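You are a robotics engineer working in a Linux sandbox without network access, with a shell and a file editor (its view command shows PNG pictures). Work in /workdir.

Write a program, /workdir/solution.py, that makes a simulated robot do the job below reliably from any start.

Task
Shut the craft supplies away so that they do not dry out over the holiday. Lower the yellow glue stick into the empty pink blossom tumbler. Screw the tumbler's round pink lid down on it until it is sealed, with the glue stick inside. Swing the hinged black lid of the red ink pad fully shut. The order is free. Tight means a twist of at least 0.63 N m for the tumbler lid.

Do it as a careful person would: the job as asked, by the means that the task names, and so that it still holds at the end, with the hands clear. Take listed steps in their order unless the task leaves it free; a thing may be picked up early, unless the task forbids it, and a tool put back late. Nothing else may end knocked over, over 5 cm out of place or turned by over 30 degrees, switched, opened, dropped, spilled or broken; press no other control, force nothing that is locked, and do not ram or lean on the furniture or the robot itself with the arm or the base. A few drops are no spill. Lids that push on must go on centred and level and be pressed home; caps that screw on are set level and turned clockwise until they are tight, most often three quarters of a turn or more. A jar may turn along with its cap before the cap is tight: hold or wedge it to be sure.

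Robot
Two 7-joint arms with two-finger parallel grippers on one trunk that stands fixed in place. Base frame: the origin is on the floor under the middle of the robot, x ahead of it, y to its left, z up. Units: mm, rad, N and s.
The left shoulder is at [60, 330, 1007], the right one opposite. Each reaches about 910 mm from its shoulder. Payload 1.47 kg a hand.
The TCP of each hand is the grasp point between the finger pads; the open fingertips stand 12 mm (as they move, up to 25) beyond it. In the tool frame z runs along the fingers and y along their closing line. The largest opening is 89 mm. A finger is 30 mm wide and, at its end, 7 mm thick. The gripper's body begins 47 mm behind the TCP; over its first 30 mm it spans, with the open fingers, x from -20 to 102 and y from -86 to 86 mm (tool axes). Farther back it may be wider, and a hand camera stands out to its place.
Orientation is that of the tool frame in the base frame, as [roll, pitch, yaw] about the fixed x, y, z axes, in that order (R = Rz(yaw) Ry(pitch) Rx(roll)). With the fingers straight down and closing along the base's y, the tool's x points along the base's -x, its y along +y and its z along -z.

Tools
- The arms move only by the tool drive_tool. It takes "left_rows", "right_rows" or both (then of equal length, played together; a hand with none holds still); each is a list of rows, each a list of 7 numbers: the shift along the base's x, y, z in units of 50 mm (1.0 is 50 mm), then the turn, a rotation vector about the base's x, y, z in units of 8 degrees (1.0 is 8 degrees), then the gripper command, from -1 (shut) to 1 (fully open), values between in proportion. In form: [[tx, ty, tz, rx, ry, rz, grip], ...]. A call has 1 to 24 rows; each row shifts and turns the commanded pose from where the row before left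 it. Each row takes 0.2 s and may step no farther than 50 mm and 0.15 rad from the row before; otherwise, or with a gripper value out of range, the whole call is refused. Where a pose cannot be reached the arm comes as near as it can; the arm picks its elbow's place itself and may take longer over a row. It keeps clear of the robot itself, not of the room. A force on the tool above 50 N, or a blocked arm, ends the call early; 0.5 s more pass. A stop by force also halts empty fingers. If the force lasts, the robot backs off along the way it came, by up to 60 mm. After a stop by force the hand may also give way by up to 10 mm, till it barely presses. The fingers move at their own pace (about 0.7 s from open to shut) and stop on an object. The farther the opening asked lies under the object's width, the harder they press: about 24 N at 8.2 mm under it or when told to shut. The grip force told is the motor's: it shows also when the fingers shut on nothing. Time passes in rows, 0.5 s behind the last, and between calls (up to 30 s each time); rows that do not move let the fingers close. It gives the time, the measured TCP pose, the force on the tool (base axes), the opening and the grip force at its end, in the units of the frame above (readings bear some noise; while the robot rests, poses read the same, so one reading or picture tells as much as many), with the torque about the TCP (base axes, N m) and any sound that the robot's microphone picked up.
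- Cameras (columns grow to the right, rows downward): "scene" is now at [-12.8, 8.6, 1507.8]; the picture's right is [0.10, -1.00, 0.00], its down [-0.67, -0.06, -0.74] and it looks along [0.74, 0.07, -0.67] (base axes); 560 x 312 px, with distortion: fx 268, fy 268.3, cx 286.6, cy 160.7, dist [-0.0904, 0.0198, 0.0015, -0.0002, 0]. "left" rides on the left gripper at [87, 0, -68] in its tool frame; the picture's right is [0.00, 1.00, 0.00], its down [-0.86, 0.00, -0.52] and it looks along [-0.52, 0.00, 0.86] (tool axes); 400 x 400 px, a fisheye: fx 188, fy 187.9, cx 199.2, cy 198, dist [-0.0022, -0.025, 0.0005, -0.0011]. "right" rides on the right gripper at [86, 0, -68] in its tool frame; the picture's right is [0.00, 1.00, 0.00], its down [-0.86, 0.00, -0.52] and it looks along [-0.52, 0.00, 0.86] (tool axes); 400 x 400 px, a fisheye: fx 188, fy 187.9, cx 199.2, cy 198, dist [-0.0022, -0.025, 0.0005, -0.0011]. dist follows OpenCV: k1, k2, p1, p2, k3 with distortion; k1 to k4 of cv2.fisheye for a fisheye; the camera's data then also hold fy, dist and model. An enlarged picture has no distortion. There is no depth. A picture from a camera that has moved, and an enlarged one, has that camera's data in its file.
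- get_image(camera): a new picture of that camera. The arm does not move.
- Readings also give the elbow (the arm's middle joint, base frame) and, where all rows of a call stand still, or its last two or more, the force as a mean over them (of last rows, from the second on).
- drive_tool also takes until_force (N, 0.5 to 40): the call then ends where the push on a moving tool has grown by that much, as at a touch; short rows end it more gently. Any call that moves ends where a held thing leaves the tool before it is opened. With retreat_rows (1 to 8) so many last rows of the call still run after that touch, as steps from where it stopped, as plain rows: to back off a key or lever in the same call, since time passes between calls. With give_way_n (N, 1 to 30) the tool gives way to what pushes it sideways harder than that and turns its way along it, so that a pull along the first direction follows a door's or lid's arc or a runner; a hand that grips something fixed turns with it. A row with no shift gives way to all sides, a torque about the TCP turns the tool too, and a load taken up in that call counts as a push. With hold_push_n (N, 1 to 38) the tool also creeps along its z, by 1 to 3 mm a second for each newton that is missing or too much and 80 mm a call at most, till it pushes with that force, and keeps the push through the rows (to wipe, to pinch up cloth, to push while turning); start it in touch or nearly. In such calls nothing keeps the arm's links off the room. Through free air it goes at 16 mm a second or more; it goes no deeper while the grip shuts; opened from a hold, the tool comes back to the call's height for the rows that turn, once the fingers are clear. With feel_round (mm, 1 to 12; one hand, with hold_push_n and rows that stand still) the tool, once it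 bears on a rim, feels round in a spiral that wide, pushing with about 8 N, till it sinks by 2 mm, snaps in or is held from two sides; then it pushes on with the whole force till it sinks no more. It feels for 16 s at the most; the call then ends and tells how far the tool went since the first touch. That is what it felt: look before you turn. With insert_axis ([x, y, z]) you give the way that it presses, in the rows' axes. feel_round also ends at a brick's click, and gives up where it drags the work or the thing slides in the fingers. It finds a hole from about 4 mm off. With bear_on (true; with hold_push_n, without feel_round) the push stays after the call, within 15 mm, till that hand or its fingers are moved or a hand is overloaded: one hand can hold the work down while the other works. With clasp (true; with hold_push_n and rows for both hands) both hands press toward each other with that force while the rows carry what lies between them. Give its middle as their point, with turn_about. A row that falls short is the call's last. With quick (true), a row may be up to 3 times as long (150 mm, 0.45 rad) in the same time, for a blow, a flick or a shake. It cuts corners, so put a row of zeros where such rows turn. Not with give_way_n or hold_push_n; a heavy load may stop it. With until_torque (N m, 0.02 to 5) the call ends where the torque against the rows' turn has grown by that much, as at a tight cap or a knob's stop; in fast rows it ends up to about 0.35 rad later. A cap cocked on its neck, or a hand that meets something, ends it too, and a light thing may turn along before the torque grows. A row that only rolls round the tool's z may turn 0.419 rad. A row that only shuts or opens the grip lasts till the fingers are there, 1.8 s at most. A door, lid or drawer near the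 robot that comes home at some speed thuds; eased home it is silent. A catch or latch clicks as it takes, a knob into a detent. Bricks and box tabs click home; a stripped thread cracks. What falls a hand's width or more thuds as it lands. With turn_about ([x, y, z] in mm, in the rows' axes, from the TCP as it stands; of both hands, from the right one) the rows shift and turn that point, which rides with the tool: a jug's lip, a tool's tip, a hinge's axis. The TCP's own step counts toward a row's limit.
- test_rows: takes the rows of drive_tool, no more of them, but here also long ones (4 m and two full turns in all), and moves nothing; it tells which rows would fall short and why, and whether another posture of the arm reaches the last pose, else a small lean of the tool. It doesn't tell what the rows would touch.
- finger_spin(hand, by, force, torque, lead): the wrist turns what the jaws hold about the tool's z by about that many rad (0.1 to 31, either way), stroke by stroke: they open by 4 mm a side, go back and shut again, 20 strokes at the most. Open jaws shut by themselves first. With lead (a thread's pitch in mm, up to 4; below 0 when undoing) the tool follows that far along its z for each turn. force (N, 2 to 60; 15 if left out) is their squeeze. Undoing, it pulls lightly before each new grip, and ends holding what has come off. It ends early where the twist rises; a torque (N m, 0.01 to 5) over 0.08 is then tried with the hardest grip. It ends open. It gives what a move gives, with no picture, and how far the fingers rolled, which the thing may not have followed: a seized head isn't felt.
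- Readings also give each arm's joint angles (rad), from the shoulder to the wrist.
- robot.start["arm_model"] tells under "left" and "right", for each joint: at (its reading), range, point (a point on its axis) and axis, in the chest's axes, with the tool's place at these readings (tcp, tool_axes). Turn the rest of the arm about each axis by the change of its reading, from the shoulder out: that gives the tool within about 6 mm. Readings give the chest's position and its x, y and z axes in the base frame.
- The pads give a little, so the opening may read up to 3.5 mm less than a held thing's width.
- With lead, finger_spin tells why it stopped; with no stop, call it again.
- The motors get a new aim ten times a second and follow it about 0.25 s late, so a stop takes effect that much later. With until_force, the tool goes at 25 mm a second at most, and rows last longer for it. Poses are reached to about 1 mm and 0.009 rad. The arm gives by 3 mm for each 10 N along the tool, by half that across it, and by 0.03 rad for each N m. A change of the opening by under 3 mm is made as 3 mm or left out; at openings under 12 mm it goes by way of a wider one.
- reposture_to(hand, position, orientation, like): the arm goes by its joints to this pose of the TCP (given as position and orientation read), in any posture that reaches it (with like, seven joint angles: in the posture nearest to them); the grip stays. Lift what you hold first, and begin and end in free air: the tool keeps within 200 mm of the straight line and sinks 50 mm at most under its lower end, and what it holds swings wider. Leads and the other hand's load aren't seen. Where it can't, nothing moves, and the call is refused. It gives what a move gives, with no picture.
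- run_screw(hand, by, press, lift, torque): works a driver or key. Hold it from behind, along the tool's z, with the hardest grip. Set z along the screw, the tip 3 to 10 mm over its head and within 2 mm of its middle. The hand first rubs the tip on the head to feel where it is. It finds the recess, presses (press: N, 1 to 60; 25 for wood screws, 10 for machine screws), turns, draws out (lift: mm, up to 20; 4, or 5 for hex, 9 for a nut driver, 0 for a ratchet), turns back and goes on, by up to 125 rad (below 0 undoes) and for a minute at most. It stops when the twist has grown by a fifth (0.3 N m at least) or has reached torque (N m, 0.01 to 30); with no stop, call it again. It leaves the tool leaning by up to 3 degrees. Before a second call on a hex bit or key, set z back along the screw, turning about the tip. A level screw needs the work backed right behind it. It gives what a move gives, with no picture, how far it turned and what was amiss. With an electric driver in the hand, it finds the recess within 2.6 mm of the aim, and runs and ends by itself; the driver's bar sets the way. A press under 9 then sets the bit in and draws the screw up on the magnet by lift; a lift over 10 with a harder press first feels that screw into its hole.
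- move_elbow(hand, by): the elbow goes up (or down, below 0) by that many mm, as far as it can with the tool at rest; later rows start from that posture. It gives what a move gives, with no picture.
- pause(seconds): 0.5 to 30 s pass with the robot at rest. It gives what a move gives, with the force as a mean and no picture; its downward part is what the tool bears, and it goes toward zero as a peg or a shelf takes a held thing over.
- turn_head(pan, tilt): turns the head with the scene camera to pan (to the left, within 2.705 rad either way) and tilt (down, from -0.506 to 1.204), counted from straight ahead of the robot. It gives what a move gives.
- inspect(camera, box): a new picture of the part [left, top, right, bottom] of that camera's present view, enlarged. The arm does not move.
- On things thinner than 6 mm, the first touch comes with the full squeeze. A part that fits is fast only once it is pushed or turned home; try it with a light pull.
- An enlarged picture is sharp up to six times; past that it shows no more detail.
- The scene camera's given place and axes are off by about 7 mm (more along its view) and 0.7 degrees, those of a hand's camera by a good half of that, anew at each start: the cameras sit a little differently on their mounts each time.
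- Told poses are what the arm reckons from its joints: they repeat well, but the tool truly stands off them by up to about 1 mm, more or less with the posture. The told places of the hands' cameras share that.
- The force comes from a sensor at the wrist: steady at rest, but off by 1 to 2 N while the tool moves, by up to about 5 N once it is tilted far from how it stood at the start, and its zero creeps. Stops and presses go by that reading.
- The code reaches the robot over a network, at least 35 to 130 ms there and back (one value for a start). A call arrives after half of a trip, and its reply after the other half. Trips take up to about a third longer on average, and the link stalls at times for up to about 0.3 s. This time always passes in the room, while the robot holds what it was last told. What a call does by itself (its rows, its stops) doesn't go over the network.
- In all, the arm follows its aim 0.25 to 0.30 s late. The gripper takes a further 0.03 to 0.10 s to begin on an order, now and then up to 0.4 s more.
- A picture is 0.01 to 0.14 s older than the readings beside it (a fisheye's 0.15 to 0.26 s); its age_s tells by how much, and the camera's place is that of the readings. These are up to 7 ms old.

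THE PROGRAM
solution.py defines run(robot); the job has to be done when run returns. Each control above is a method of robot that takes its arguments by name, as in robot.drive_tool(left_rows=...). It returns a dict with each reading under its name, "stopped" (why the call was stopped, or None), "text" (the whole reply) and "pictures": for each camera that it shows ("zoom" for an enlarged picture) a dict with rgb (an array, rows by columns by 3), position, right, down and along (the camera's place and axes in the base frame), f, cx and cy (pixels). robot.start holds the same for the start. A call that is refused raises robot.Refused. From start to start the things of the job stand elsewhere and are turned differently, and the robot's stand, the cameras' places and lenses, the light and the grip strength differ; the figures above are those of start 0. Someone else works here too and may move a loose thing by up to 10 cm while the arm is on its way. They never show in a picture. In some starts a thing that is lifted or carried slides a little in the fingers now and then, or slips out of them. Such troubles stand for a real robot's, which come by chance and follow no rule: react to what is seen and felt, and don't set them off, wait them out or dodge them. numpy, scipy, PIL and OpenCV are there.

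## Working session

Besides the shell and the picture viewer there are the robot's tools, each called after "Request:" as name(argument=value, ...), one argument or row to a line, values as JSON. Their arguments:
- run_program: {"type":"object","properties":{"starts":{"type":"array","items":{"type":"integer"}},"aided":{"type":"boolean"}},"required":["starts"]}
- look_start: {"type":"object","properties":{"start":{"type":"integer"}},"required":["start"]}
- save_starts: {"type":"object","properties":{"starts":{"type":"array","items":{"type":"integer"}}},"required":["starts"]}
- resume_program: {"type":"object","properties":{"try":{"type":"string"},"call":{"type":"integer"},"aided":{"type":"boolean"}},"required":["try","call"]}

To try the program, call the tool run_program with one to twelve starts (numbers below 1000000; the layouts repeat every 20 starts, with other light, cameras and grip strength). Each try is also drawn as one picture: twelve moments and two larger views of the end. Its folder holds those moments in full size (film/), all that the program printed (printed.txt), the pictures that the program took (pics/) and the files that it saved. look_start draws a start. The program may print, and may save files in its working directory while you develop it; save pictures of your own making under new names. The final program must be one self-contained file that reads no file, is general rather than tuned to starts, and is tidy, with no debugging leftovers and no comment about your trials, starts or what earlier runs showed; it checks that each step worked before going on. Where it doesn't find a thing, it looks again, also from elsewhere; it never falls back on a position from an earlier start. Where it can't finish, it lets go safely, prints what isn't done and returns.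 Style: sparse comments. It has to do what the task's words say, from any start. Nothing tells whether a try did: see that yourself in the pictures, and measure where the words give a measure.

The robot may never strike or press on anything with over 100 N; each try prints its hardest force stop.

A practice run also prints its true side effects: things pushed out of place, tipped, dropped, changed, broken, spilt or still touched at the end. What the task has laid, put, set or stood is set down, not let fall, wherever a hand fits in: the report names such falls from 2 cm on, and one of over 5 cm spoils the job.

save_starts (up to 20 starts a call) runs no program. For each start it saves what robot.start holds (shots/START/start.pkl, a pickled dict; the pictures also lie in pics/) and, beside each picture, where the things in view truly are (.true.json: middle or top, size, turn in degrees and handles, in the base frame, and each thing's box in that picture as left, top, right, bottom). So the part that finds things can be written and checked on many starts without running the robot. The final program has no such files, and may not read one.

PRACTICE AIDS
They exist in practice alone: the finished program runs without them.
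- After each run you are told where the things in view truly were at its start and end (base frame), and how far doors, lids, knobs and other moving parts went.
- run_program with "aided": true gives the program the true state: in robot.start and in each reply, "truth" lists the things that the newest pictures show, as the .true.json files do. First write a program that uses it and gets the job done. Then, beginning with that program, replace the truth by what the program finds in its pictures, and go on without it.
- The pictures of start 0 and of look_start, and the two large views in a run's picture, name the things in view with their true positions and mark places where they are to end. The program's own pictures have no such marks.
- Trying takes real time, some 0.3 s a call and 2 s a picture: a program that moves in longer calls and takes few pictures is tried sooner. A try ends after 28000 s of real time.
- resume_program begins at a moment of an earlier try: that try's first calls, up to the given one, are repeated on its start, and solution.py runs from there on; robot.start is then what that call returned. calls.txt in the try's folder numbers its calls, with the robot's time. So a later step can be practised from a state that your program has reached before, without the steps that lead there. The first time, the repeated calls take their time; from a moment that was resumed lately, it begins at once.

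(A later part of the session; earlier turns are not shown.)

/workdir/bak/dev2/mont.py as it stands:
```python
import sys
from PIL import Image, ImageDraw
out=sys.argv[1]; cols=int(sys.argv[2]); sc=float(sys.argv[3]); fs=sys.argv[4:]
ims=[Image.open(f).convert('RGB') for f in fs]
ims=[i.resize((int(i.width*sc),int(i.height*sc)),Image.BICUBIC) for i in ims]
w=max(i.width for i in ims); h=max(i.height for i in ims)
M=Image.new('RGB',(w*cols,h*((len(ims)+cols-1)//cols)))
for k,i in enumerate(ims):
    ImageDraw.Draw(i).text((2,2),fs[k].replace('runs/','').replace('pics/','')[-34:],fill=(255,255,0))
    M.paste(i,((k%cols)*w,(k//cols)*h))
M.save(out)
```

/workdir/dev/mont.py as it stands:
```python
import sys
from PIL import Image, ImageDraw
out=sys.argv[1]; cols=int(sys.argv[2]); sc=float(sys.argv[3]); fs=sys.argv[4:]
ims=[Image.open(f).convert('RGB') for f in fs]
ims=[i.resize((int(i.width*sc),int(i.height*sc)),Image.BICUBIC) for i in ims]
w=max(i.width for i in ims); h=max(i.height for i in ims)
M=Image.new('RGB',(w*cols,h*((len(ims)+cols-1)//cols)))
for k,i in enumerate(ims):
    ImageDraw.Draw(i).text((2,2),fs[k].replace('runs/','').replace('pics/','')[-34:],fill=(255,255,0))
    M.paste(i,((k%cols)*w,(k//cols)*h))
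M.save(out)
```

```bash
cd /workdir && sed -n 720,1090p solution.py
```

```text
        return self.close_in(name, plan, arm)

    def take(self, name, grasp):
        arm, pose, opening = grasp
        sight = self.things[name]
        arm.move(backed(pose, 45))
        if not arm.ease_in(pose, 2.5, tries=6 if name == 'lid' else 1):
            raise Trouble(f'the fingers met the {name} too early')
        if abs(arm.fingers(0.0) - WIDTHS[sight.kind]) > 4:
            arm.fingers(opening)
            raise Trouble(f'the {name} is not between the fingers')
        arm.load = Load(sight, arm.pose._replace(p=arm.read('position')), opening)
        self.trying = []

    @staticmethod
    def let_go(arm, opening):
        arm.fingers(opening)
        arm.load = None

    def set_down(self, arm, pose):
        """Carry the held thing level to above `pose`, lower it on to the desk and open."""
        arm.move(at_height(pose, arm.pose.p[2]), step=20.0)
        if not arm.touch(moved(pose, -10 * UP), 3.0):
            raise Trouble('there is nothing to set the thing down on')
        self.let_go(arm, arm.load.opening)

    def free_places(self, name, misfit):
        """The thing as it would be at each bare place with a free way to it, the best first."""
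        def hidden(xy, by):
            """By how many mm xy lies behind the thing, for the scene camera, if that stood at `by`."""
            eye = self.scene.place
            return radius - off_way(xy, by, by + (by - eye[:2]) * (top - DESK) / (eye[2] - top))

        thing = self.things[name]
        radius, top = BULK[thing.kind]
        grid = np.moveaxis(np.mgrid[300:960:5.0, -450:450:5.0], 0, -1)
        bare = self.scene.colour('wood', grid, DESK)
        bare[hidden(grid, thing.xy) > -20] = 1
        # The desk's front shows below its edge, so the patch reaches further towards the robot.
        side = int(radius + 10) // 5
        bare = cv2.blur(bare, (2 * side + 1, 2 * side + 11), anchor=(side, side + 10))
        grid, bare = grid[::3, ::3], bare[::3, ::3]
        cost = np.linalg.norm(grid - thing.xy, axis=-1) + 10 * misfit(grid) + 4000 * np.maximum(0.98 - bare, 0)
        free = bare > 0.9
        for other in self.others(name):
            cost = cost + 3 * np.maximum(hidden(other.xy, grid) + BULK[other.kind][0], 0)
            if BULK[other.kind][1] > DESK + SKIM[name] - 5:
                room = min(radius + BULK[other.kind][0] + 15, np.linalg.norm(other.xy - thing.xy))
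                short = np.maximum(room - off_way(other.xy, thing.xy, grid), 0)
                cost, free = cost + 30 * short, free & (short < 12)
        return [thing._replace(xy=xy) for xy in grid[free][cost[free].argsort()]]

    def awkward(self, name, arm, xy, spare):
        """By how many mm a thing at xy is too far, too near or too crowded for an arm to work on."""
        bounds = [(arm.distance(xy), *SPANS[name])]
        if name == 'tumbler':
            bounds.append((self.left.distance(xy), 540, 830))
        room = 95 if name == 'lid' else 75
        bounds += [(np.linalg.norm(t.xy - xy, axis=-1), BULK[t.kind][0] + room, np.inf) for t in self.others(name)]
        return sum(np.maximum(np.maximum(low - d, d - high) + spare, 0) for d, low, high in bounds)

    def shift(self, name, places):
        """Carry a thing just above the desk to the first of the places that a hand can bring it to."""
        def goal(sight, pose):
            turn = place.yaw - pose.yaw if sight.kind == 'lying stick' else 0.0
            offset = Rotation.from_rotvec(turn * UP).apply(pose.p - np.r_[sight.xy, 0])
            return Pose(np.r_[place.xy, 0] + offset, pose.yaw + turn, pose.lean)

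        def carried(arm, sight, pose):
            way = [moved(p, SKIM[name] * UP) for p in between(pose, goal(sight, pose), 8)]
            return arm.reaches(*way) and clearance(way + [goal(sight, pose)], 46.0, self.others(name)) > 0

        for place in islice(places, 40):
            try:
                grasp = self.approach(name, self.planner(name, grasps, carried), self.arms)
            except OutOfReach:
                continue
            arm = grasp.arm
            empty = arm.rest()[0, 2]
            self.take(name, grasp)
            arm.move(moved(grasp.pose, SKIM[name] * UP))
            if name == 'tumbler' and empty - arm.rest()[0, 2] < 1.0:
                raise Trouble('the hand does not bear the weight of the tumbler')
            self.set_down(arm, goal(self.things[name], grasp.pose))
            return True
        return False

    def make_room(self, name):
        """Shift the tumbler out of the way of the hand that is to take a thing."""
        low = [t for t in self.others(name) if t is not self.things['tumbler']]
        _, pose, _ = self.planner(name, others=low)(self.things[name], self.arms)
        wrist = backed(pose, 330).p[:2]
        self.shift('tumbler', self.free_places('tumbler', lambda xy: (
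            np.maximum(160 - off_way(xy, wrist, pose.p[:2]), 0) + self.too_far(xy, 16))))

    def unhandy(self, xy, spare):
        return self.awkward('tumbler', self.right, xy, spare)

    def too_far(self, xy, spare):
        """By how many mm the tumbler at xy is too far for either hand to put the stick in."""
        return np.maximum(np.minimum(self.right.distance(xy), self.left.distance(xy)) - OVER_REACH + spare, 0)

    def get_at(self, name, plan, arms):
        """The grasp for a thing; where there is none, shift the thing or the tumbler and begin again."""
        def handy_places():
            places = self.free_places(name, lambda xy: np.min([self.awkward(name, a, xy, 16) for a in arms], axis=0))
            for place, arm in product(places[:300], arms):
                place = place._replace(yaw=arm.bearing(place.xy))
                with suppress(OutOfReach):
                    for error in 10 * AROUND[::18]:
                        plan(place._replace(xy=place.xy + error), [arm])
                    yield place

        with suppress(OutOfReach):
            return self.approach(name, plan, arms)
        if not self.shift(name, handy_places()):
            self.make_room(name)
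        raise Trouble(f'room had to be made for taking the {name}')

    def ready_tumbler(self, misfit):
        """Have the tumbler where it fits the work, and measure it there."""
        for spare in (0, -8):
            tumbler = self.need('tumbler')
            if tumbler.kind == 'tumbler' and misfit(tumbler.xy, spare) > 0:
                self.shift('tumbler', self.free_places('tumbler', lambda xy: misfit(xy, 16)))
                self.survey()
                self.need('tumbler')
            elif spare:
                return tumbler
            self.measure_tumbler()
        return self.things['tumbler']

    def measure_tumbler(self):
        def over(arm, sight):
            p = np.r_[sight.xy, BULK[sight.kind][1] - 8]
            for turn, lean in product((0.0, 0.6, -0.6), LEANS):
                yield lean + 0.2 * abs(turn), Pose(p, arm.bearing(p) + turn, lean), WIDE

        self.close_in('tumbler', self.planner('tumbler', over), self.right)
        self.trying = []
        return self.things['tumbler']

    def clear_hands(self, but=None):
        """Put back whatever is held, let go and park."""
        for arm in self.arms:
            if arm is but:
                continue
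            if arm.load and arm.read('width') > 15:
                self.put_back(arm)
            if arm.opening < 15:
                self.let_go(arm, arm.load.opening if arm.load else WIDE)
            arm.park()

    def put_back(self, arm):
        sight, pose, _ = arm.load
        if sight.kind == 'tumbler' or arm.pose.p[2] < pose.p[2] + 20:
            pose = at_height(arm.pose, pose.p[2])
        else:
            arm.touch(at_height(arm.pose, max(arm.pose.p[2], pose.p[2] + LIFT) + 1), 20.0)
        self.set_down(arm, pose)

    # The ink pad

    def shut_pad(self):
        def behind(arm, sight):
            yaw = aligned(arm, sight)
            for lean in LEANS[:None if np.cos(yaw - sight.yaw) > 0 else 1]:
                yield lean, corner_pose(sight.xy - 10 * heading(sight.yaw), DESK + 50, yaw, lean), 36.0

        def tip_at(pose, along, z):
            return moved(pose, np.r_[(along + 10) * heading(self.things['pad'].yaw), z - 50])

        def sweep(pose):
            start, end = (47, -14) if pose.lean < 0.01 else (32 + 32 * np.tan(pose.lean), -22)
            return [tip_at(pose, PAD_HINGE + start, z) for z in (100, 50)] + [tip_at(pose, end, 50)]

        self.survey()
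        plan = self.planner('pad', behind, lambda arm, sight, pose: arm.reaches(*sweep(pose)))
        arm, pose, _ = self.approach('pad', plan, self.arms)
        pad = self.things['pad']
        above, low, front = sweep(pose)
        if pad.kind == 'pad':
            arm.move(at_height(above, max(above.p[2], arm.pose.p[2])), above)
            if arm.touch(low, 5.0):
                raise Trouble('the fingers met the lid of the ink pad')
            self.pushed_pad = pad
        clicks = arm.clicks
        arm.move(front, step=12.0)
        if not arm.touch(at_height(front, front.p[2] - 44), 8.0):
            raise Trouble('the lid of the ink pad was not under the fingers')
        for force in (16.0, 26.0, 36.0):
            if arm.clicks > clicks or not arm.touch(moved(arm.pose, -30 * UP), force):
                break
        arm.move(backed(pose, HOVER))
        if arm.view().find('pad', pad.xy, 60).score > 0.1:
            raise Trouble('the ink pad is still open')
        self.trying = []

    # The glue stick

    def stick_shows_inside(self):
        """Look straight down into the tumbler, whose steel lining the stick tints yellow."""
        arm, xy = self.right, self.things['tumbler'].xy
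        poses = [pose_with([*xy, TRAVEL_Z + 68], [86, 0, -68], arm.bearing(xy), lean) for lean in LEANS[:10]]
        arm.opening = WIDE
        arm.fly(next(filter(arm.reaches, poses), poses[-1]))
        view = arm.view()
        mouth = view.find('mouth', xy, 20)
        if mouth.score < SEEN:
            raise Trouble('the tumbler is not where it was seen')
        return (view.sample(view.blue, (mouth.xy + ring(0, 30))[None], RIM_Z) < -0.05).mean() > 0.1

    def stow_stick(self):
        self.survey()
        if self.things['stick'] is None:
            self.need('tumbler')
            self.measure_tumbler()
            if self.stick_shows_inside():
                return
        standing = self.need('stick').kind == 'stick'
        xy = self.ready_tumbler(self.unhandy if standing else self.too_far).xy
        plan = self.planner('stick', end_grasps, lambda arm, sight, pose: (
            arm.reaches(at_height(pose, RIM_Z + 115)) and entry(arm, sight, pose, xy)))
        arm, _, _ = grasp = self.get_at('stick', plan, self.arms)
        self.take('stick', grasp)
        over = entry(arm, arm.load.sight, arm.load.pose, xy)
        if over is None:
            raise Trouble('the stick cannot be brought over the tumbler')
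        way = [at_height(arm.pose, over.p[2]), over]
        if not arm.reaches(*between(*way, 8)):
            # The hand turns nearer to the shoulder.
            turned = moved(over, np.r_[min(630 - arm.distance(xy), 0) * heading(arm.bearing(xy)), 0])
            way[1:1] = [way[0]._replace(p=turned.p), turned]
        arm.move(*way)
        mouth = arm.view().find('mouth', xy, 60)
        if mouth.score < 0.25 or np.linalg.norm(mouth.xy - xy) > 12:
            raise Trouble('the tumbler is not under the stick')
        if not arm.ease_in(moved(over, -28 * UP), 0.005, tries=1):
            raise Trouble('the stick met the rim')
        arm.move(at_height(over, RIM_Z + 5))
        arm.touch(at_height(over, RIM_Z - 40), 3.0)
        arm.move(moved(arm.pose, 2 * UP))
        self.let_go(arm, 30.0)
        arm.move(at_height(arm.pose, TRAVEL_Z), step=25.0)
        self.clear_hands(but=self.right)
        if not self.stick_shows_inside():
            raise Trouble('the stick does not show in the tumbler')

    # The lid

    def hold_tumbler(self):
        arm, xy, others = self.left, self.things['tumbler'].xy, self.others('tumbler')
        options = [pose_with([*xy, DESK + 57], [0, 0, 5], arm.bearing(xy) + turn, np.pi / 2)
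                   for turn in (0.35, 0.15, 0.55, 0.0)]
        hold = max(options, key=lambda p: min(10, clearance([p, backed(p, 55), backed(p, 110)], WIDE, others)))
        self.clear_hands()
        arm.reposture(Pose(np.array([560.0, 150, 1050]), 0.1, np.pi / 2), [0.6, 0.5, 0.1, 1.9, -2.6, 1.2, 2.8])
        out = backed(hold, 110)
        arm.move(at_height(out, 1000), out, backed(hold, 60), step=35.0)
        if arm.touch(hold, 4.0) > 3 or abs(arm.fingers(0.0) - 71) > 4:
            raise Trouble('the left hand did not get hold of the tumbler')

    def lay_lid(self):
        arm, xy = self.right, self.things['tumbler'].xy
        plan = self.planner('lid', grasps, lambda arm, sight, pose: arm.reaches(
            moved(pose, LIFT * UP), moved(pose, np.r_[xy - sight.xy, LIFT])))
        self.take('lid', self.get_at('lid', plan, [arm]))
        self.kinds['tumbler'] = ['capped tumbler', 'tumbler']
        lid, pose, _ = arm.load
        # Shutting centres the lid between the fingers, but not along their width.
        ahead = heading(pose.yaw)
        over = moved(pose, np.r_[xy - pose.p[:2] - ahead * (ahead @ (lid.xy - pose.p[:2])), LIFT])
        arm.move(at_height(arm.pose, over.p[2]), over)
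        self.seat_lid(over.p[2] - 40)
        self.let_go(arm, WIDE)
        self.things.update(lid=None, tumbler=self.things['tumbler']._replace(kind='capped tumbler'))
        self.turned = 0.0
        arm.move(backed(arm.pose, 40), step=15.0)

    def seat_lid(self, z):
        """Lower the held lid towards height z until it is over the neck, not just on the rim."""
        arm = self.right
        empty = arm.rest()[0, 2]
        for _ in range(8):
            # A lid that has slid in the fingers stops early, but then lifts the tumbler by its thread.
            caught = empty - arm.rest()[0, 2] > 1.2
            if arm.ease_in(at_height(arm.pose, z), 30.0 if caught else 14.0, tries=1):
                break
        else:
            raise Trouble('the lid does not go over the neck')
        if arm.pose.p[2] < z + 0.5:
            raise Trouble('the tumbler is not under the lid')

    def grip_lid(self, xy, z):
        """Take the lid on the tumbler with the wrist wound back; give the idle torque reading."""
        arm = self.right
        above = Pose(np.r_[xy, RIM_Z + 42], arm.bearing(xy) + 2.6, 0.0)
        arm.move(at_height(arm.pose, max(arm.pose.p[2], above.p[2])), step=15.0)
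        arm.move(above)
        if not arm.ease_in(at_height(above, z), 2.5, tries=6):
            raise Trouble('the fingers do not get round the lid')
        idle = arm.rest()[1, 2]
        if abs(arm.fingers(0.0) - WIDTHS['lid']) > 2.5:
            raise Trouble('the lid is not between the fingers')
        return idle

    def turn_lid(self):
        """Turn clockwise under a light push for one stroke; tell if the twist rose."""
        arm, start = self.right, self.right.pose.yaw
        step = 0.1 if self.turned < 1 else 0.05
        count = int((start - arm.bearing(arm.pose.p) + 1.9) / step)
        stopped = arm.play([arm.row(turn=-step * UP)] * count, hold_push_n=6.0, until_torque=0.25)
        arm.resync()
        self.turned += start - arm.pose.yaw
        return bool(stopped)

    def tighten_lid(self, idle):
        """Turn on in small steps, pressing the tumbler to the desk, until well past tight; give the twist."""
        arm, twist = self.right, 0.0
        end = max(arm.pose.yaw - 1.2, arm.bearing(arm.pose.p) - 2.8)
        while twist < 1.32 * TIGHT and arm.pose.yaw > end:
            arm.twist(-0.035, hold_push_n=12.0)
            twist = max(twist, arm.read('ft_torque')[2] - idle)
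        return twist

    def screw_lid(self):
        arm, xy, z = self.right, self.things['tumbler'].xy, RIM_Z + 6
        for _ in range(6):
            idle = self.grip_lid(xy, z)
            if self.turn_lid():
                if self.turned < np.pi:
                    arm.twist(arm.bearing(xy) + 2.8 - arm.pose.yaw)
                    self.turned = 0.0
                elif (twist := self.tighten_lid(idle)) > 1.08 * TIGHT:
                    arm.fingers(WIDE)
                    print(f'The lid took {np.degrees(self.turned):.0f} degrees and {twist:.2f} N m.')
                    return
            arm.fingers(WIDE)
            xy, z = arm.pose.p[:2], RIM_Z + 3
        raise Trouble('the lid does not get tight')

    def seal(self):
        self.survey()
        if self.ready_tumbler(self.unhandy).kind == 'tumbler':
            self.lay_lid()
        self.hold_tumbler()
        self.measure_tumbler()
        self.screw_lid()
        self.survey()
        if self.need('tumbler').kind != 'capped tumbler':
            raise Trouble('the lid does not show on the tumbler')

    def attempt(self, step, tries=12):
        for _ in range(tries):
            try:
                step()
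                return True
            except (Trouble, self.robot.Refused) as trouble:
                print(f'{step.__name__}: {trouble}')
                self.failed, self.trying = self.failed + self.trying, []
        return False


def run(robot):
    job = Job(robot)
    done = {'shutting the ink pad': job.attempt(job.shut_pad),
            'stowing the glue stick': job.attempt(job.stow_stick)}
    done['sealing the tumbler'] = done['stowing the glue stick'] and job.attempt(job.seal)
    done['clearing the hands'] = job.attempt(job.clear_hands)
    missing = [name for name, ok in done.items() if not ok]
    print('Not done: ' + ', '.join(missing) if missing else 'All done.')
```

Request:
run_program(
  starts=[2700,2721,2742,2763,2784,2805,2826,2847,2868,2889],
)

```text
start 2700: the program ran to its end; ended at 344 s after 190 calls; force stops 0; side effects: none; picture: runs/059_start2700/film.png
truly, at the start (base frame, mm): glue stick middle [770.0, 20.0, 788.0], turned -90.0 degrees; tumbler top [790.0, -100.0, 744.0], turned -90.0 degrees; blossom tumbler middle [790.0, -100.0, 811.0], turned -90.0 degrees; ink pad lid middle [784.0, 150.0, 784.0], turned to 100.6 degrees (shut 0.0, open 180.0)
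truly, at the end (base frame, mm): glue stick middle [674.0, -87.0, 792.0], turned -102.0 degrees; tumbler top [675.0, -89.0, 744.0], turned -92.0 degrees; blossom tumbler middle [675.0, -89.0, 811.0], turned -92.0 degrees; ink pad lid middle [734.0, 149.0, 755.0], turned to -0.0 degrees (shut 0.0, open 180.0); tumbler lid middle [675.0, -89.0, 880.0], turned -83.0 degrees; ink pad middle [735.0, 149.0, 747.0], turned -90.0 degrees
truly, parts that move: ink pad lid turns from 0 (shut) to 180 (open) degrees: 100.6 at the start, -0 to 100.6 on the way, -0 at the end; left desk drawer slides from 0 (shut) to 330 (open) mm: 0 at the start, 0 to 0 on the way, 0 at the end; brown gel pen tip slides from 0 (shut) to 4 (open) mm: -0 at the start, -0 to -0 on the way, -0 at the end; brown gel pen clip turns from 0 (shut) to 12 (open) degrees: -0 at the start, -0 to -0 on the way, -0 at the end
stow_stick: stopped in row 9 (left hand): the held thing left the tool
stow_stick: room had to be made for taking the stick
The lid took 341 degrees and 0.89 N m.
All done.

start 2721: the program ran to its end; ended at 281 s after 164 calls; force stops 0; side effects: none; picture: runs/059_start2721/film.png
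truly, at the start (base frame, mm): glue stick middle [770.0, -30.0, 788.0], turned -90.0 degrees; tumbler top [790.0, -150.0, 744.0], turned -90.0 degrees; blossom tumbler middle [790.0, -150.0, 811.0], turned -90.0 degrees; ink pad lid middle [784.0, 100.0, 784.0], turned to 100.6 degrees (shut 0.0, open 180.0)
truly, at the end (base frame, mm): glue stick middle [686.0, -151.0, 792.0], turned -109.0 degrees; tumbler top [691.0, -150.0, 744.0], turned -94.0 degrees; blossom tumbler middle [691.0, -150.0, 811.0], turned -94.0 degrees; ink pad lid middle [734.0, 100.0, 755.0], turned to -0.0 degrees (shut 0.0, open 180.0); tumbler lid middle [691.0, -150.0, 880.0], turned -84.0 degrees
truly, parts that move: ink pad lid turns from 0 (shut) to 180 (open) degrees: 100.6 at the start, -0 to 100.6 on the way, -0 at the end; left desk drawer slides from 0 (shut) to 330 (open) mm: 0 at the start, 0 to 0 on the way, 0 at the end; brown gel pen tip slides from 0 (shut) to 4 (open) mm: -0 at the start, -0 to -0 on the way, -0 at the end; brown gel pen clip turns from 0 (shut) to 12 (open) degrees: -0 at the start, -0 to -0 on the way, -0 at the end
The lid took 342 degrees and 0.96 N m.
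All done.

start 2742: the program ran to its end; ended at 258 s after 143 calls; force stops 0; side effects: none; picture: runs/059_start2742/film.png
truly, at the start (base frame, mm): glue stick middle [720.0, 120.0, 788.0], turned -90.0 degrees; tumbler top [740.0, 0.0, 744.0], turned -90.0 degrees; blossom tumbler middle [740.0, 0.0, 811.0], turned -90.0 degrees; ink pad lid middle [734.0, 250.0, 784.0], turned to 100.6 degrees (shut 0.0, open 180.0)
truly, at the end (base frame, mm): glue stick middle [628.0, 3.0, 792.0], turned -108.0 degrees; tumbler top [627.0, 1.0, 744.0], turned -89.0 degrees; blossom tumbler middle [627.0, 1.0, 811.0], turned -89.0 degrees; ink pad lid middle [685.0, 250.0, 755.0], turned to -0.0 degrees (shut 0.0, open 180.0); ink pad middle [686.0, 250.0, 747.0], turned -90.0 degrees; lilac puffy sticker middle [865.0, 308.0, 741.0], turned -90.0 degrees; rose puffy sticker middle [895.0, 332.0, 741.0], turned -90.0 degrees; tumbler lid middle [627.0, 1.0, 880.0], turned -78.0 degrees; brown gel pen tip middle [871.0, -246.0, 746.0], slid to -0.0 (shut 0.0, open 4.0); sticker sheet middle [900.0, 320.0, 740.0], turned -90.0 degrees
truly, parts that move: ink pad lid turns from 0 (shut) to 180 (open) degrees: 100.6 at the start, -0 to 100.6 on the way, -0 at the end; left desk drawer slides from 0 (shut) to 330 (open) mm: 0 at the start, 0 to 0 on the way, 0 at the end; brown gel pen tip slides from 0 (shut) to 4 (open) mm: -0 at the start, -0 to -0 on the way, -0 at the end; brown gel pen clip turns from 0 (shut) to 12 (open) degrees: -0 at the start, -0 to -0 on the way, -0 at the end
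The lid took 339 degrees and 0.84 N m.
All done.

start 2763: the program ran to its end; ended at 242 s after 129 calls; force stops 0; side effects: none; picture: runs/059_start2763/film.png
truly, at the start (base frame, mm): glue stick middle [620.0, 70.0, 788.0], turned -90.0 degrees; tumbler top [640.0, -50.0, 744.0], turned -90.0 degrees; blossom tumbler middle [640.0, -50.0, 811.0], turned -90.0 degrees; ink pad lid middle [634.0, 200.0, 784.0], turned to 100.6 degrees (shut 0.0, open 180.0); ink pad middle [584.0, 200.0, 747.0], turned -90.0 degrees
truly, at the end (base frame, mm): glue stick middle [648.0, -52.0, 792.0], turned -102.0 degrees; tumbler top [639.0, -48.0, 744.0], turned -92.0 degrees; blossom tumbler middle [639.0, -48.0, 811.0], turned -92.0 degrees; ink pad lid middle [585.0, 200.0, 755.0], turned to -0.0 degrees (shut 0.0, open 180.0); brown gel pen tip middle [771.0, -296.0, 746.0], slid to -0.0 (shut 0.0, open 4.0); ink pad middle [586.0, 200.0, 747.0], turned -90.0 degrees; pale pink highlighter cap middle [794.0, -279.0, 745.0], turned -82.0 degrees; lilac puffy sticker middle [765.0, 258.0, 741.0], turned -90.0 degrees; raised right page middle [855.0, -527.0, 786.0], its own corners [[742.0, -483.0, 753.0], [764.0, -608.0, 802.0], [966.0, -577.0, 802.0], [948.0, -451.0, 753.0]], 96% lying open; blossom notebook middle [834.0, -396.0, 747.0], turned -81.0 degrees; rose highlighter cap middle [791.0, -264.0, 746.0], turned -83.0 degrees; rose puffy sticker middle [795.0, 282.0, 741.0], turned -90.0 degrees; tumbler lid middle [639.0, -48.0, 880.0], turned -77.0 degrees; coral felt pen cap middle [795.0, -245.0, 746.0], turned -87.0 degrees; sticker sheet middle [800.0, 270.0, 740.0], turned -90.0 degrees; blue wave pen middle [828.0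, -299.0, 745.0], turned -84.0 degrees
truly, parts that move: ink pad lid turns from 0 (shut) to 180 (open) degrees: 100.6 at the start, -0 to 100.6 on the way, -0 at the end; notebook cover turns from 0 (shut) to 180 (open) degrees: 180 at the start, 180 to 180 on the way, 180 at the end; left desk drawer slides from 0 (shut) to 330 (open) mm: 0 at the start, 0 to 0 on the way, 0 at the end; brown gel pen tip slides from 0 (shut) to 4 (open) mm: -0 at the start, -0 to -0 on the way, -0 at the end; brown gel pen clip turns from 0 (shut) to 12 (open) degrees: -0 at the start, -0 to -0 on the way, -0 at the end
The lid took 339 degrees and 0.85 N m.
All done.

start 2784: the program ran to its end; ended at 265 s after 149 calls; force stops 0; side effects: none; picture: runs/059_start2784/film.png
truly, at the start (base frame, mm): glue stick middle [720.0, -30.0, 788.0], turned -90.0 degrees; tumbler top [740.0, -150.0, 744.0], turned -90.0 degrees; blossom tumbler middle [740.0, -150.0, 811.0], turned -90.0 degrees; ink pad lid middle [734.0, 100.0, 784.0], turned to 100.6 degrees (shut 0.0, open 180.0)
truly, at the end (base frame, mm): glue stick middle [688.0, -149.0, 792.0], turned -144.0 degrees; tumbler top [691.0, -151.0, 744.0], turned -95.0 degrees; blossom tumbler middle [691.0, -151.0, 811.0], turned -95.0 degrees; ink pad lid middle [684.0, 99.0, 755.0], turned to -0.0 degrees (shut 0.0, open 180.0); tumbler lid middle [691.0, -151.0, 880.0], turned -84.0 degrees; brown gel pen tip middle [871.0, -396.0, 746.0], slid to -0.0 (shut 0.0, open 4.0); rose highlighter cap middle [891.0, -364.0, 746.0], turned -83.0 degrees; pale pink highlighter cap middle [894.0, -379.0, 745.0], turned -82.0 degrees; coral felt pen cap middle [895.0, -345.0, 746.0], turned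 -87.0 degrees
truly, parts that move: ink pad lid turns from 0 (shut) to 180 (open) degrees: 100.6 at the start, -0 to 100.6 on the way, -0 at the end; left desk drawer slides from 0 (shut) to 330 (open) mm: 0 at the start, 0 to 0 on the way, 0 at the end; brown gel pen tip slides from 0 (shut) to 4 (open) mm: -0 at the start, -0 to -0 on the way, -0 at the end; brown gel pen clip turns from 0 (shut) to 12 (open) degrees: -0 at the start, -0 to -0 on the way, -0 at the end
shut_pad: the pad is not where it was seen
The lid took 339 degrees and 0.84 N m.
All done.

start 2805: the program ran to its end; ended at 247 s after 200 calls; force stops 0; side effects: none; picture: runs/059_start2805/film.png
truly, at the start (base frame, mm): glue stick middle [620.0, 20.0, 788.0], turned -90.0 degrees; blossom tumbler middle [640.0, -100.0, 811.0], turned -90.0 degrees; ink pad lid middle [634.0, 150.0, 784.0], turned to 100.6 degrees (shut 0.0, open 180.0); tumbler lid middle [600.0, -250.0, 751.0], turned -90.0 degrees
truly, at the end (base frame, mm): glue stick middle [620.0, 20.0, 788.0], turned -90.0 degrees; tumbler top [640.0, -100.0, 744.0], turned -90.0 degrees; blossom tumbler middle [640.0, -100.0, 811.0], turned -90.0 degrees; ink pad lid middle [585.0, 150.0, 755.0], turned to -0.0 degrees (shut 0.0, open 180.0); tumbler lid middle [600.0, -250.0, 751.0], turned -90.0 degrees; brown gel pen tip middle [771.0, -346.0, 746.0], slid to -0.0 (shut 0.0, open 4.0); pale pink highlighter cap middle [794.0, -329.0, 745.0], turned -82.0 degrees; rose highlighter cap middle [791.0, -314.0, 746.0], turned -83.0 degrees; coral felt pen cap middle [795.0, -295.0, 746.0], turned -87.0 degrees; blue wave pen middle [828.0, -349.0, 745.0], turned -84.0 degrees; blossom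 notebook middle [834.0, -446.0, 747.0], turned -81.0 degrees; brown gel pen middle [830.0, -337.0, 745.0], turned -81.0 degrees; raised right page middle [855.0, -577.0, 786.0], its own corners [[742.0, -533.0, 753.0], [764.0, -658.0, 802.0], [966.0, -627.0, 802.0], [948.0, -501.0, 753.0]], 96% lying open; lilac puffy sticker middle [765.0, 208.0, 741.0], turned -90.0 degrees; rose puffy sticker middle [795.0, 232.0, 741.0], turned -90.0 degrees; ink pad middle [585.0, 150.0, 747.0], turned -90.0 degrees
truly, parts that move: ink pad lid turns from 0 (shut) to 180 (open) degrees: 100.6 at the start, -0 to 100.6 on the way, -0 at the end; left desk drawer slides from 0 (shut) to 330 (open) mm: 0 at the start, 0 to 0 on the way, 0 at the end; kitchen scale tare button slides from 0 (shut) to 2 (open) mm: -0 at the start, -0 to -0 on the way, -0 at the end; blue wave pen clip turns from 0 (shut) to 12 (open) degrees: -0 at the start, -0 to -0 on the way, -0 at the end; brown gel pen tip slides from 0 (shut) to 4 (open) mm: -0 at the start, -0 to -0 on the way, -0 at the end; brown gel pen clip turns from 0 (shut) to 12 (open) degrees: -0 at the start, -0 to -0 on the way, -0 at the end
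stow_stick: the tumbler is not where it was seen
stow_stick: the tumbler is not where it was seen
stow_stick: the tumbler is not where it was seen
stow_stick: the tumbler is not where it was seen
stow_stick: the tumbler is not where it was seen
stow_stick: the tumbler is not where it was seen
stow_stick: the tumbler is not where it was seen
stow_stick: the tumbler is not where it was seen
stow_stick: the tumbler is not where it was seen
stow_stick: the tumbler is not where it was seen
stow_stick: the tumbler is not where it was seen
stow_stick: the tumbler is not where it was seen
Not done: stowing the glue stick, sealing the tumbler

start 2826: the program ran to its end; ended at 271 s after 149 calls; force stops 0; side effects: none; picture: runs/059_start2826/film.png
truly, at the start (base frame, mm): glue stick middle [670.0, 70.0, 788.0], turned -90.0 degrees; tumbler top [690.0, -50.0, 744.0], turned -90.0 degrees; blossom tumbler middle [690.0, -50.0, 811.0], turned -90.0 degrees; ink pad lid middle [684.0, 200.0, 784.0], turned to 100.6 degrees (shut 0.0, open 180.0); tumbler lid middle [650.0, -200.0, 751.0], turned -90.0 degrees
truly, at the end (base frame, mm): glue stick middle [663.0, -62.0, 792.0], turned -89.0 degrees; tumbler top [660.0, -58.0, 744.0], turned -92.0 degrees; blossom tumbler middle [660.0, -58.0, 811.0], turned -92.0 degrees; ink pad lid middle [635.0, 199.0, 755.0], turned to -0.0 degrees (shut 0.0, open 180.0); ink pad middle [636.0, 199.0, 747.0], turned -90.0 degrees; tumbler lid middle [660.0, -58.0, 880.0], turned -78.0 degrees; brown gel pen tip middle [821.0, -296.0, 746.0], slid to -0.0 (shut 0.0, open 4.0); lilac puffy sticker middle [815.0, 258.0, 741.0], turned -90.0 degrees; pale pink highlighter cap middle [844.0, -279.0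, 745.0], turned -82.0 degrees; rose highlighter cap middle [841.0, -264.0, 746.0], turned -83.0 degrees; rose puffy sticker middle [845.0, 282.0, 741.0], turned -90.0 degrees; blossom notebook middle [884.0, -396.0, 747.0], turned -81.0 degrees; raised right page middle [905.0, -527.0, 786.0], its own corners [[793.0, -483.0, 753.0], [814.0, -608.0, 802.0], [1016.0, -576.0, 802.0], [998.0, -451.0, 753.0]], 96% lying open; coral felt pen cap middle [845.0, -245.0, 746.0], turned -87.0 degrees; sticker sheet middle [850.0, 270.0, 740.0], turned -90.0 degrees; blue wave pen middle [878.0, -299.0, 745.0], turned -84.0 degrees
truly, parts that move: ink pad lid turns from 0 (shut) to 180 (open) degrees: 100.6 at the start, -0 to 100.6 on the way, -0 at the end; left desk drawer slides from 0 (shut) to 330 (open) mm: 0 at the start, 0 to 0 on the way, 0 at the end; brown gel pen tip slides from 0 (shut) to 4 (open) mm: -0 at the start, -0 to -0 on the way, -0 at the end; brown gel pen clip turns from 0 (shut) to 12 (open) degrees: -0 at the start, -0 to -0 on the way, -0 at the end
The lid took 339 degrees and 0.90 N m.
All done.

start 2847: the program ran to its end; ended at 248 s after 132 calls; force stops 0; side effects: none; picture: runs/059_start2847/film.png
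truly, at the start (base frame, mm): glue stick middle [670.0, -30.0, 788.0], turned -90.0 degrees; tumbler top [690.0, -150.0, 744.0], turned -90.0 degrees; blossom tumbler middle [690.0, -150.0, 811.0], turned -90.0 degrees; ink pad lid middle [684.0, 100.0, 784.0], turned to 100.6 degrees (shut 0.0, open 180.0)
truly, at the end (base frame, mm): glue stick middle [685.0, -148.0, 792.0], turned -143.0 degrees; tumbler top [691.0, -150.0, 744.0], turned -94.0 degrees; blossom tumbler middle [691.0, -150.0, 811.0], turned -94.0 degrees; ink pad lid middle [635.0, 99.0, 755.0], turned to -0.0 degrees (shut 0.0, open 180.0); tumbler lid middle [691.0, -150.0, 880.0], turned -83.0 degrees; brown gel pen tip middle [821.0, -396.0, 746.0], slid to -0.0 (shut 0.0, open 4.0); rose highlighter cap middle [841.0, -364.0, 746.0], turned -83.0 degrees; pale pink highlighter cap middle [844.0, -379.0, 745.0], turned -82.0 degrees; coral felt pen cap middle [845.0, -345.0, 746.0], turned -87.0 degrees; blue wave pen middle [878.0, -399.0, 745.0], turned -84.0 degrees; brown gel pen middle [880.0, -387.0, 745.0], turned -81.0 degrees; blossom notebook middle [884.0, -496.0, 747.0], turned -81.0 degrees; rose highlighter middle [897.0, -357.0, 745.0], turned -83.0 degrees; pale pink highlighter middle [900.0, -372.0, 745.0], turned -82.0 degrees; brown gel pen clip middle [916.0, -385.0, 748.0], turned to -0.0 degrees (shut 0.0, open 12.0); coral felt pen middle [901.0, -342.0, 745.0], turned -87.0 degrees
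truly, parts that move: ink pad lid turns from 0 (shut) to 180 (open) degrees: 100.6 at the start, -0 to 100.6 on the way, -0 at the end; blue wave pen clip turns from 0 (shut) to 12 (open) degrees: -0 at the start, -0 to -0 on the way, -0 at the end; left desk drawer slides from 0 (shut) to 330 (open) mm: 0 at the start, 0 to 0 on the way, 0 at the end; brown gel pen tip slides from 0 (shut) to 4 (open) mm: -0 at the start, -0 to -0 on the way, -0 at the end; brown gel pen clip turns from 0 (shut) to 12 (open) degrees: -0 at the start, -0 to -0 on the way, -0 at the end
The lid took 339 degrees and 0.84 N m.
All done.

start 2868: the program ran to its end; ended at 270 s after 155 calls; force stops 0; side effects: none; picture: runs/059_start2868/film.png
truly, at the start (base frame, mm): glue stick middle [720.0, 170.0, 788.0], turned -90.0 degrees; tumbler top [740.0, 50.0, 744.0], turned -90.0 degrees; blossom tumbler middle [740.0, 50.0, 811.0], turned -90.0 degrees; ink pad lid middle [734.0, 300.0, 784.0], turned to 100.6 degrees (shut 0.0, open 180.0)
truly, at the end (base frame, mm): glue stick middle [609.0, 33.0, 792.0], turned -106.0 degrees; tumbler top [614.0, 30.0, 744.0], turned -89.0 degrees; blossom tumbler middle [614.0, 30.0, 811.0], turned -89.0 degrees; ink pad lid middle [685.0, 300.0, 755.0], turned to -0.0 degrees (shut 0.0, open 180.0); ink pad middle [686.0, 300.0, 747.0], turned -90.0 degrees; tumbler lid middle [614.0, 30.0, 880.0], turned -78.0 degrees; lilac puffy sticker middle [865.0, 358.0, 741.0], turned -90.0 degrees; rose puffy sticker middle [895.0, 382.0, 741.0], turned -90.0 degrees; sticker sheet middle [900.0, 370.0, 740.0], turned -90.0 degrees; raised right page middle [955.0, -427.0, 786.0], its own corners [[843.0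, -383.0, 753.0], [864.0, -508.0, 802.0], [1066.0, -476.0, 802.0], [1048.0, -351.0, 753.0]], 96% lying open
truly, parts that move: ink pad lid turns from 0 (shut) to 180 (open) degrees: 100.6 at the start, -0 to 100.6 on the way, -0 at the end; left desk drawer slides from 0 (shut) to 330 (open) mm: 0 at the start, 0 to 0 on the way, 0 at the end; kitchen scale tare button slides from 0 (shut) to 2 (open) mm: -0 at the start, -0 to -0 on the way, -0 at the end; brown gel pen tip slides from 0 (shut) to 4 (open) mm: -0 at the start, -0 to -0 on the way, -0 at the end; brown gel pen clip turns from 0 (shut) to 12 (open) degrees: -0 at the start, -0 to -0 on the way, -0 at the end
The lid took 338 degrees and 0.88 N m.
All done.

start 2889: the program ran to its end; ended at 246 s after 137 calls; force stops 0; side effects: none; picture: runs/059_start2889/film.png
truly, at the start (base frame, mm): glue stick middle [620.0, 70.0, 788.0], turned -90.0 degrees; tumbler top [640.0, -50.0, 744.0], turned -90.0 degrees; blossom tumbler middle [640.0, -50.0, 811.0], turned -90.0 degrees; ink pad lid middle [634.0, 200.0, 784.0], turned to 100.6 degrees (shut 0.0, open 180.0); tumbler lid middle [600.0, -200.0, 751.0], turned -90.0 degrees
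truly, at the end (base frame, mm): glue stick middle [650.0, -57.0, 792.0], turned -114.0 degrees; tumbler top [640.0, -51.0, 744.0], turned -92.0 degrees; blossom tumbler middle [640.0, -51.0, 811.0], turned -92.0 degrees; ink pad lid middle [585.0, 200.0, 755.0], turned to -0.0 degrees (shut 0.0, open 180.0); brown gel pen tip middle [771.0, -296.0, 746.0], slid to -0.0 (shut 0.0, open 4.0); ink pad middle [586.0, 200.0, 747.0], turned -90.0 degrees; pale pink highlighter cap middle [794.0, -279.0, 745.0], turned -82.0 degrees; lilac puffy sticker middle [765.0, 258.0, 741.0], turned -90.0 degrees; raised right page middle [855.0, -527.0, 786.0], its own corners [[743.0, -483.0, 753.0], [764.0, -608.0, 802.0], [966.0, -576.0, 802.0], [948.0, -451.0, 753.0]], 96% lying open; blossom notebook middle [834.0, -396.0, 747.0], turned -81.0 degrees; rose highlighter cap middle [791.0, -264.0, 746.0], turned -83.0 degrees; rose puffy sticker middle [795.0, 282.0, 741.0], turned -90.0 degrees; tumbler lid middle [640.0, -51.0, 880.0], turned -78.0 degrees; coral felt pen cap middle [795.0, -245.0, 746.0], turned -87.0 degrees; sticker sheet middle [800.0, 270.0, 740.0], turned -90.0 degrees; blue wave pen middle [828.0, -299.0, 745.0], turned -84.0 degrees
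truly, parts that move: ink pad lid turns from 0 (shut) to 180 (open) degrees: 100.6 at the start, -0 to 100.6 on the way, -0 at the end; notebook cover turns from 0 (shut) to 180 (open) degrees: 180 at the start, 180 to 180 on the way, 180 at the end; left desk drawer slides from 0 (shut) to 330 (open) mm: 0 at the start, 0 to 0 on the way, 0 at the end; brown gel pen tip slides from 0 (shut) to 4 (open) mm: -0 at the start, -0 to -0 on the way, -0 at the end; brown gel pen clip turns from 0 (shut) to 12 (open) degrees: -0 at the start, -0 to -0 on the way, -0 at the end
The lid took 339 degrees and 0.86 N m.
All done.
```

```bash
cd /workdir && ls runs/059_start2805/ runs/059_start2805/pics | head -100; head -60 runs/059_start2805/calls.txt | cut -c1-160
```

```text
runs/059_start2805/:
calls.txt
film
film.png
pics
printed.txt
solution.py

runs/059_start2805/pics:
000_left.json
000_left.png
000_right.json
000_right.png
000_scene.json
000_scene.png
005_zoom.json
005_zoom.png
007_zoom.json
007_zoom.png
010_zoom.json
010_zoom.png
012_zoom.json
012_zoom.png
014_right.json
014_right.png
018_left.json
018_left.png
021_left.json
021_left.png
029_left.json
029_left.png
034_zoom.json
034_zoom.png
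036_zoom.json
036_zoom.png
038_zoom.json
038_zoom.png
041_zoom.json
041_zoom.png
044_right.json
044_right.png
048_right.json
048_right.png
052_zoom.json
052_zoom.png
054_zoom.json
054_zoom.png
056_zoom.json
056_zoom.png
059_zoom.json
059_zoom.png
061_right.json
061_right.png
066_right.json
066_right.png
070_zoom.json
070_zoom.png
072_zoom.json
072_zoom.png
075_zoom.json
075_zoom.png
077_zoom.json
077_zoom.png
080_right.json
080_right.png
084_right.json
084_right.png
088_zoom.json
088_zoom.png
090_zoom.json
090_zoom.png
092_zoom.json
092_zoom.png
095_zoom.json
095_zoom.png
097_right.json
097_right.png
101_right.json
101_right.png
105_zoom.json
105_zoom.png
107_zoom.json
107_zoom.png
109_zoom.json
109_zoom.png
111_zoom.json
111_zoom.png
114_right.json
114_right.png
117_right.json
117_right.png
121_zoom.json
121_zoom.png
123_zoom.json
123_zoom.png
125_zoom.json
125_zoom.png
127_zoom.json
127_zoom.png
130_right.json
1 3.3 s reposture_to
2 6.7 s reposture_to
3 7.9 s turn_head
4 8.0 s inspect
5 10.4 s turn_head
6 10.4 s inspect
7 12.5 s turn_head
8 12.6 s inspect
9 14.3 s turn_head
10 14.4 s inspect
11 17.4 s drive_tool
12 17.4 s get_image
13 19.8 s drive_tool
14 23.2 s drive_tool
15 23.3 s get_image
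16 27.7 s drive_tool
17 27.7 s get_image
18 29.7 s drive_tool
19 33.9 s drive_tool
20 36.5 s drive_tool
21 40.2 s drive_tool
22 41.6 s drive_tool
23 41.7 s get_image
24 43.3 s drive_tool
25 45.1 s drive_tool
26 46.3 s turn_head
27 46.4 s inspect
28 48.8 s turn_head
29 48.9 s inspect
30 50.4 s turn_head
31 50.5 s inspect
32 51.8 s turn_head
33 51.9 s inspect
34 54.5 s drive_tool
35 55.3 s drive_tool
36 55.3 s get_image
37 57.5 s drive_tool
38 59.8 s drive_tool
39 59.8 s get_image
40 61.6 s drive_tool
41 62.8 s turn_head
42 62.9 s inspect
43 65.3 s turn_head
44 65.3 s inspect
45 66.9 s turn_head
46 67.0 s inspect
47 68.3 s turn_head
48 68.3 s inspect
49 70.9 s drive_tool
50 71.0 s get_image
51 73.3 s drive_tool
52 75.9 s drive_tool
53 76.7 s drive_tool
54 76.8 s get_image
55 78.8 s drive_tool
56 80.0 s turn_head
57 80.1 s inspect
58 82.5 s turn_head
59 82.5 s inspect
60 84.1 s turn_head
```

View /workdir/runs/059_start2805/film.png

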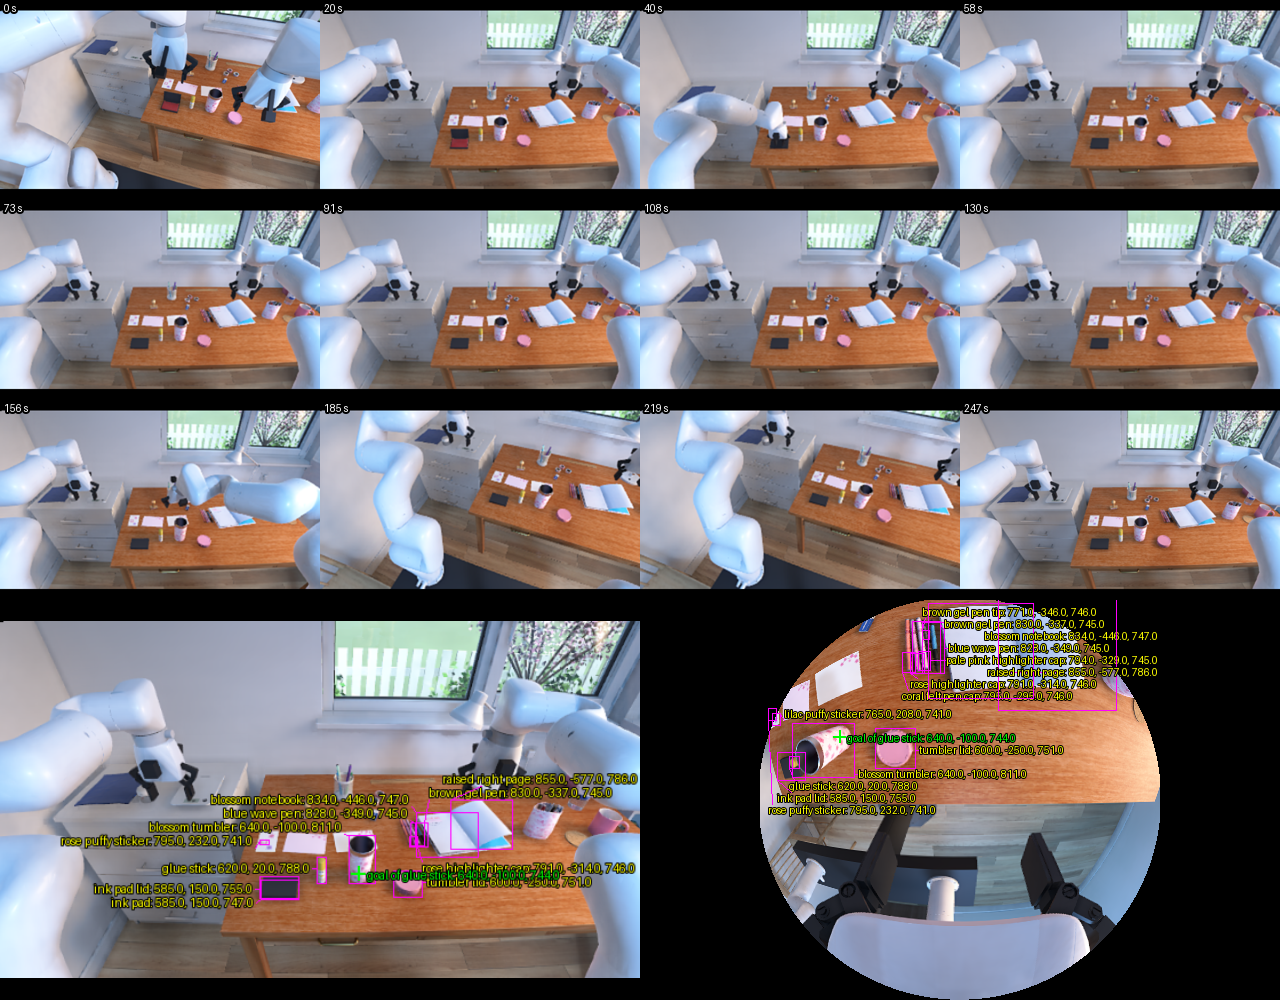

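```bash
cd /workdir && cat dev/t32.py | head -60; cat runs/059_start2805/pics/005_zoom.json; python dev/mont.py /tmp/m.png 3 0.7 runs/059_start2805/pics/{005_zoom,007_zoom,010_zoom,012_zoom,044_right,048_right}.png
```

```text
import sys,glob,os; sys.path.insert(0,'dev')
import numpy as np
from multiprocessing import Pool
from data import pic
old,new={},{}
exec(open('bak/dev6/p1_vision.py').read(),old); exec(open('dev/p1_vision.py').read(),new)
np.set_printoptions(precision=0,suppress=True)
def one(f):
    p=pic(os.path.abspath(f))
    if p['position'][2]<1300: return None
    r=[]
    for m in (old,new):
        v=m['View'](p); a=(np.array([660.,0]),(300,520),4.0)
        t=[v.find(k,*a) for k in ('tumbler','capped tumbler')]; best=max(t,key=lambda s:s.score)
        v.ignore_tumbler(best.xy); l=v.find('lid',*a)
        r.append((best.kind,t[0].score,t[1].score,best.xy,l.score,l.xy))
    return f,r
fs=[f for d in sys.argv[1:] for f in sorted(glob.glob(f'runs/{d}*/pics/*_zoom.png'))]
with Pool(2) as P: R=[r for r in P.map(one,fs,chunksize=8) if r]
for f,(o,n) in R:
    if o[0]!=n[0] or np.linalg.norm(o[3]-n[3])>9 or (o[4]>0.25)!=(n[4]>0.25) or (o[4]>0.25 and np.linalg.norm(o[5]-n[5])>9):
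        print(f[5:-4].replace('/pics',''),*[f'| {x[0]} {x[1]:.2f} {x[2]:.2f} {x[3]} lid {x[4]:.2f} {x[5]}' for x in (o,n)])
cap=[n for f,(o,n) in R if n[0]!='tumbler']; op=[n for f,(o,n) in R if n[0]=='tumbler']
print(len(R),'capped',len(cap),'min cap score %.2f'%min(n[2] for n in cap),'false lid max %.2f'%max(n[4] for n in cap),'open',len(op),'lid scores',np.round(100*np.sort([n[4] for n in op])[:8]))
v=new['View'](pic('049_start2628/pics/240_right')); s=v.find('lid',np.array([700.,-100]),110)
print(new['fit_circle']([(v,np.zeros((0,3)))],s,v.mount)[::2])
{"position": [-18.5, 0.1, 1497.8], "right": [0.0012, -1.0, 0.0], "down": [-0.7513, -0.0009, -0.6599], "along": [0.6599, 0.0008, -0.7513], "f": 520.5, "cx": 281.1, "cy": 157.7, "age_s": 0.051}
```

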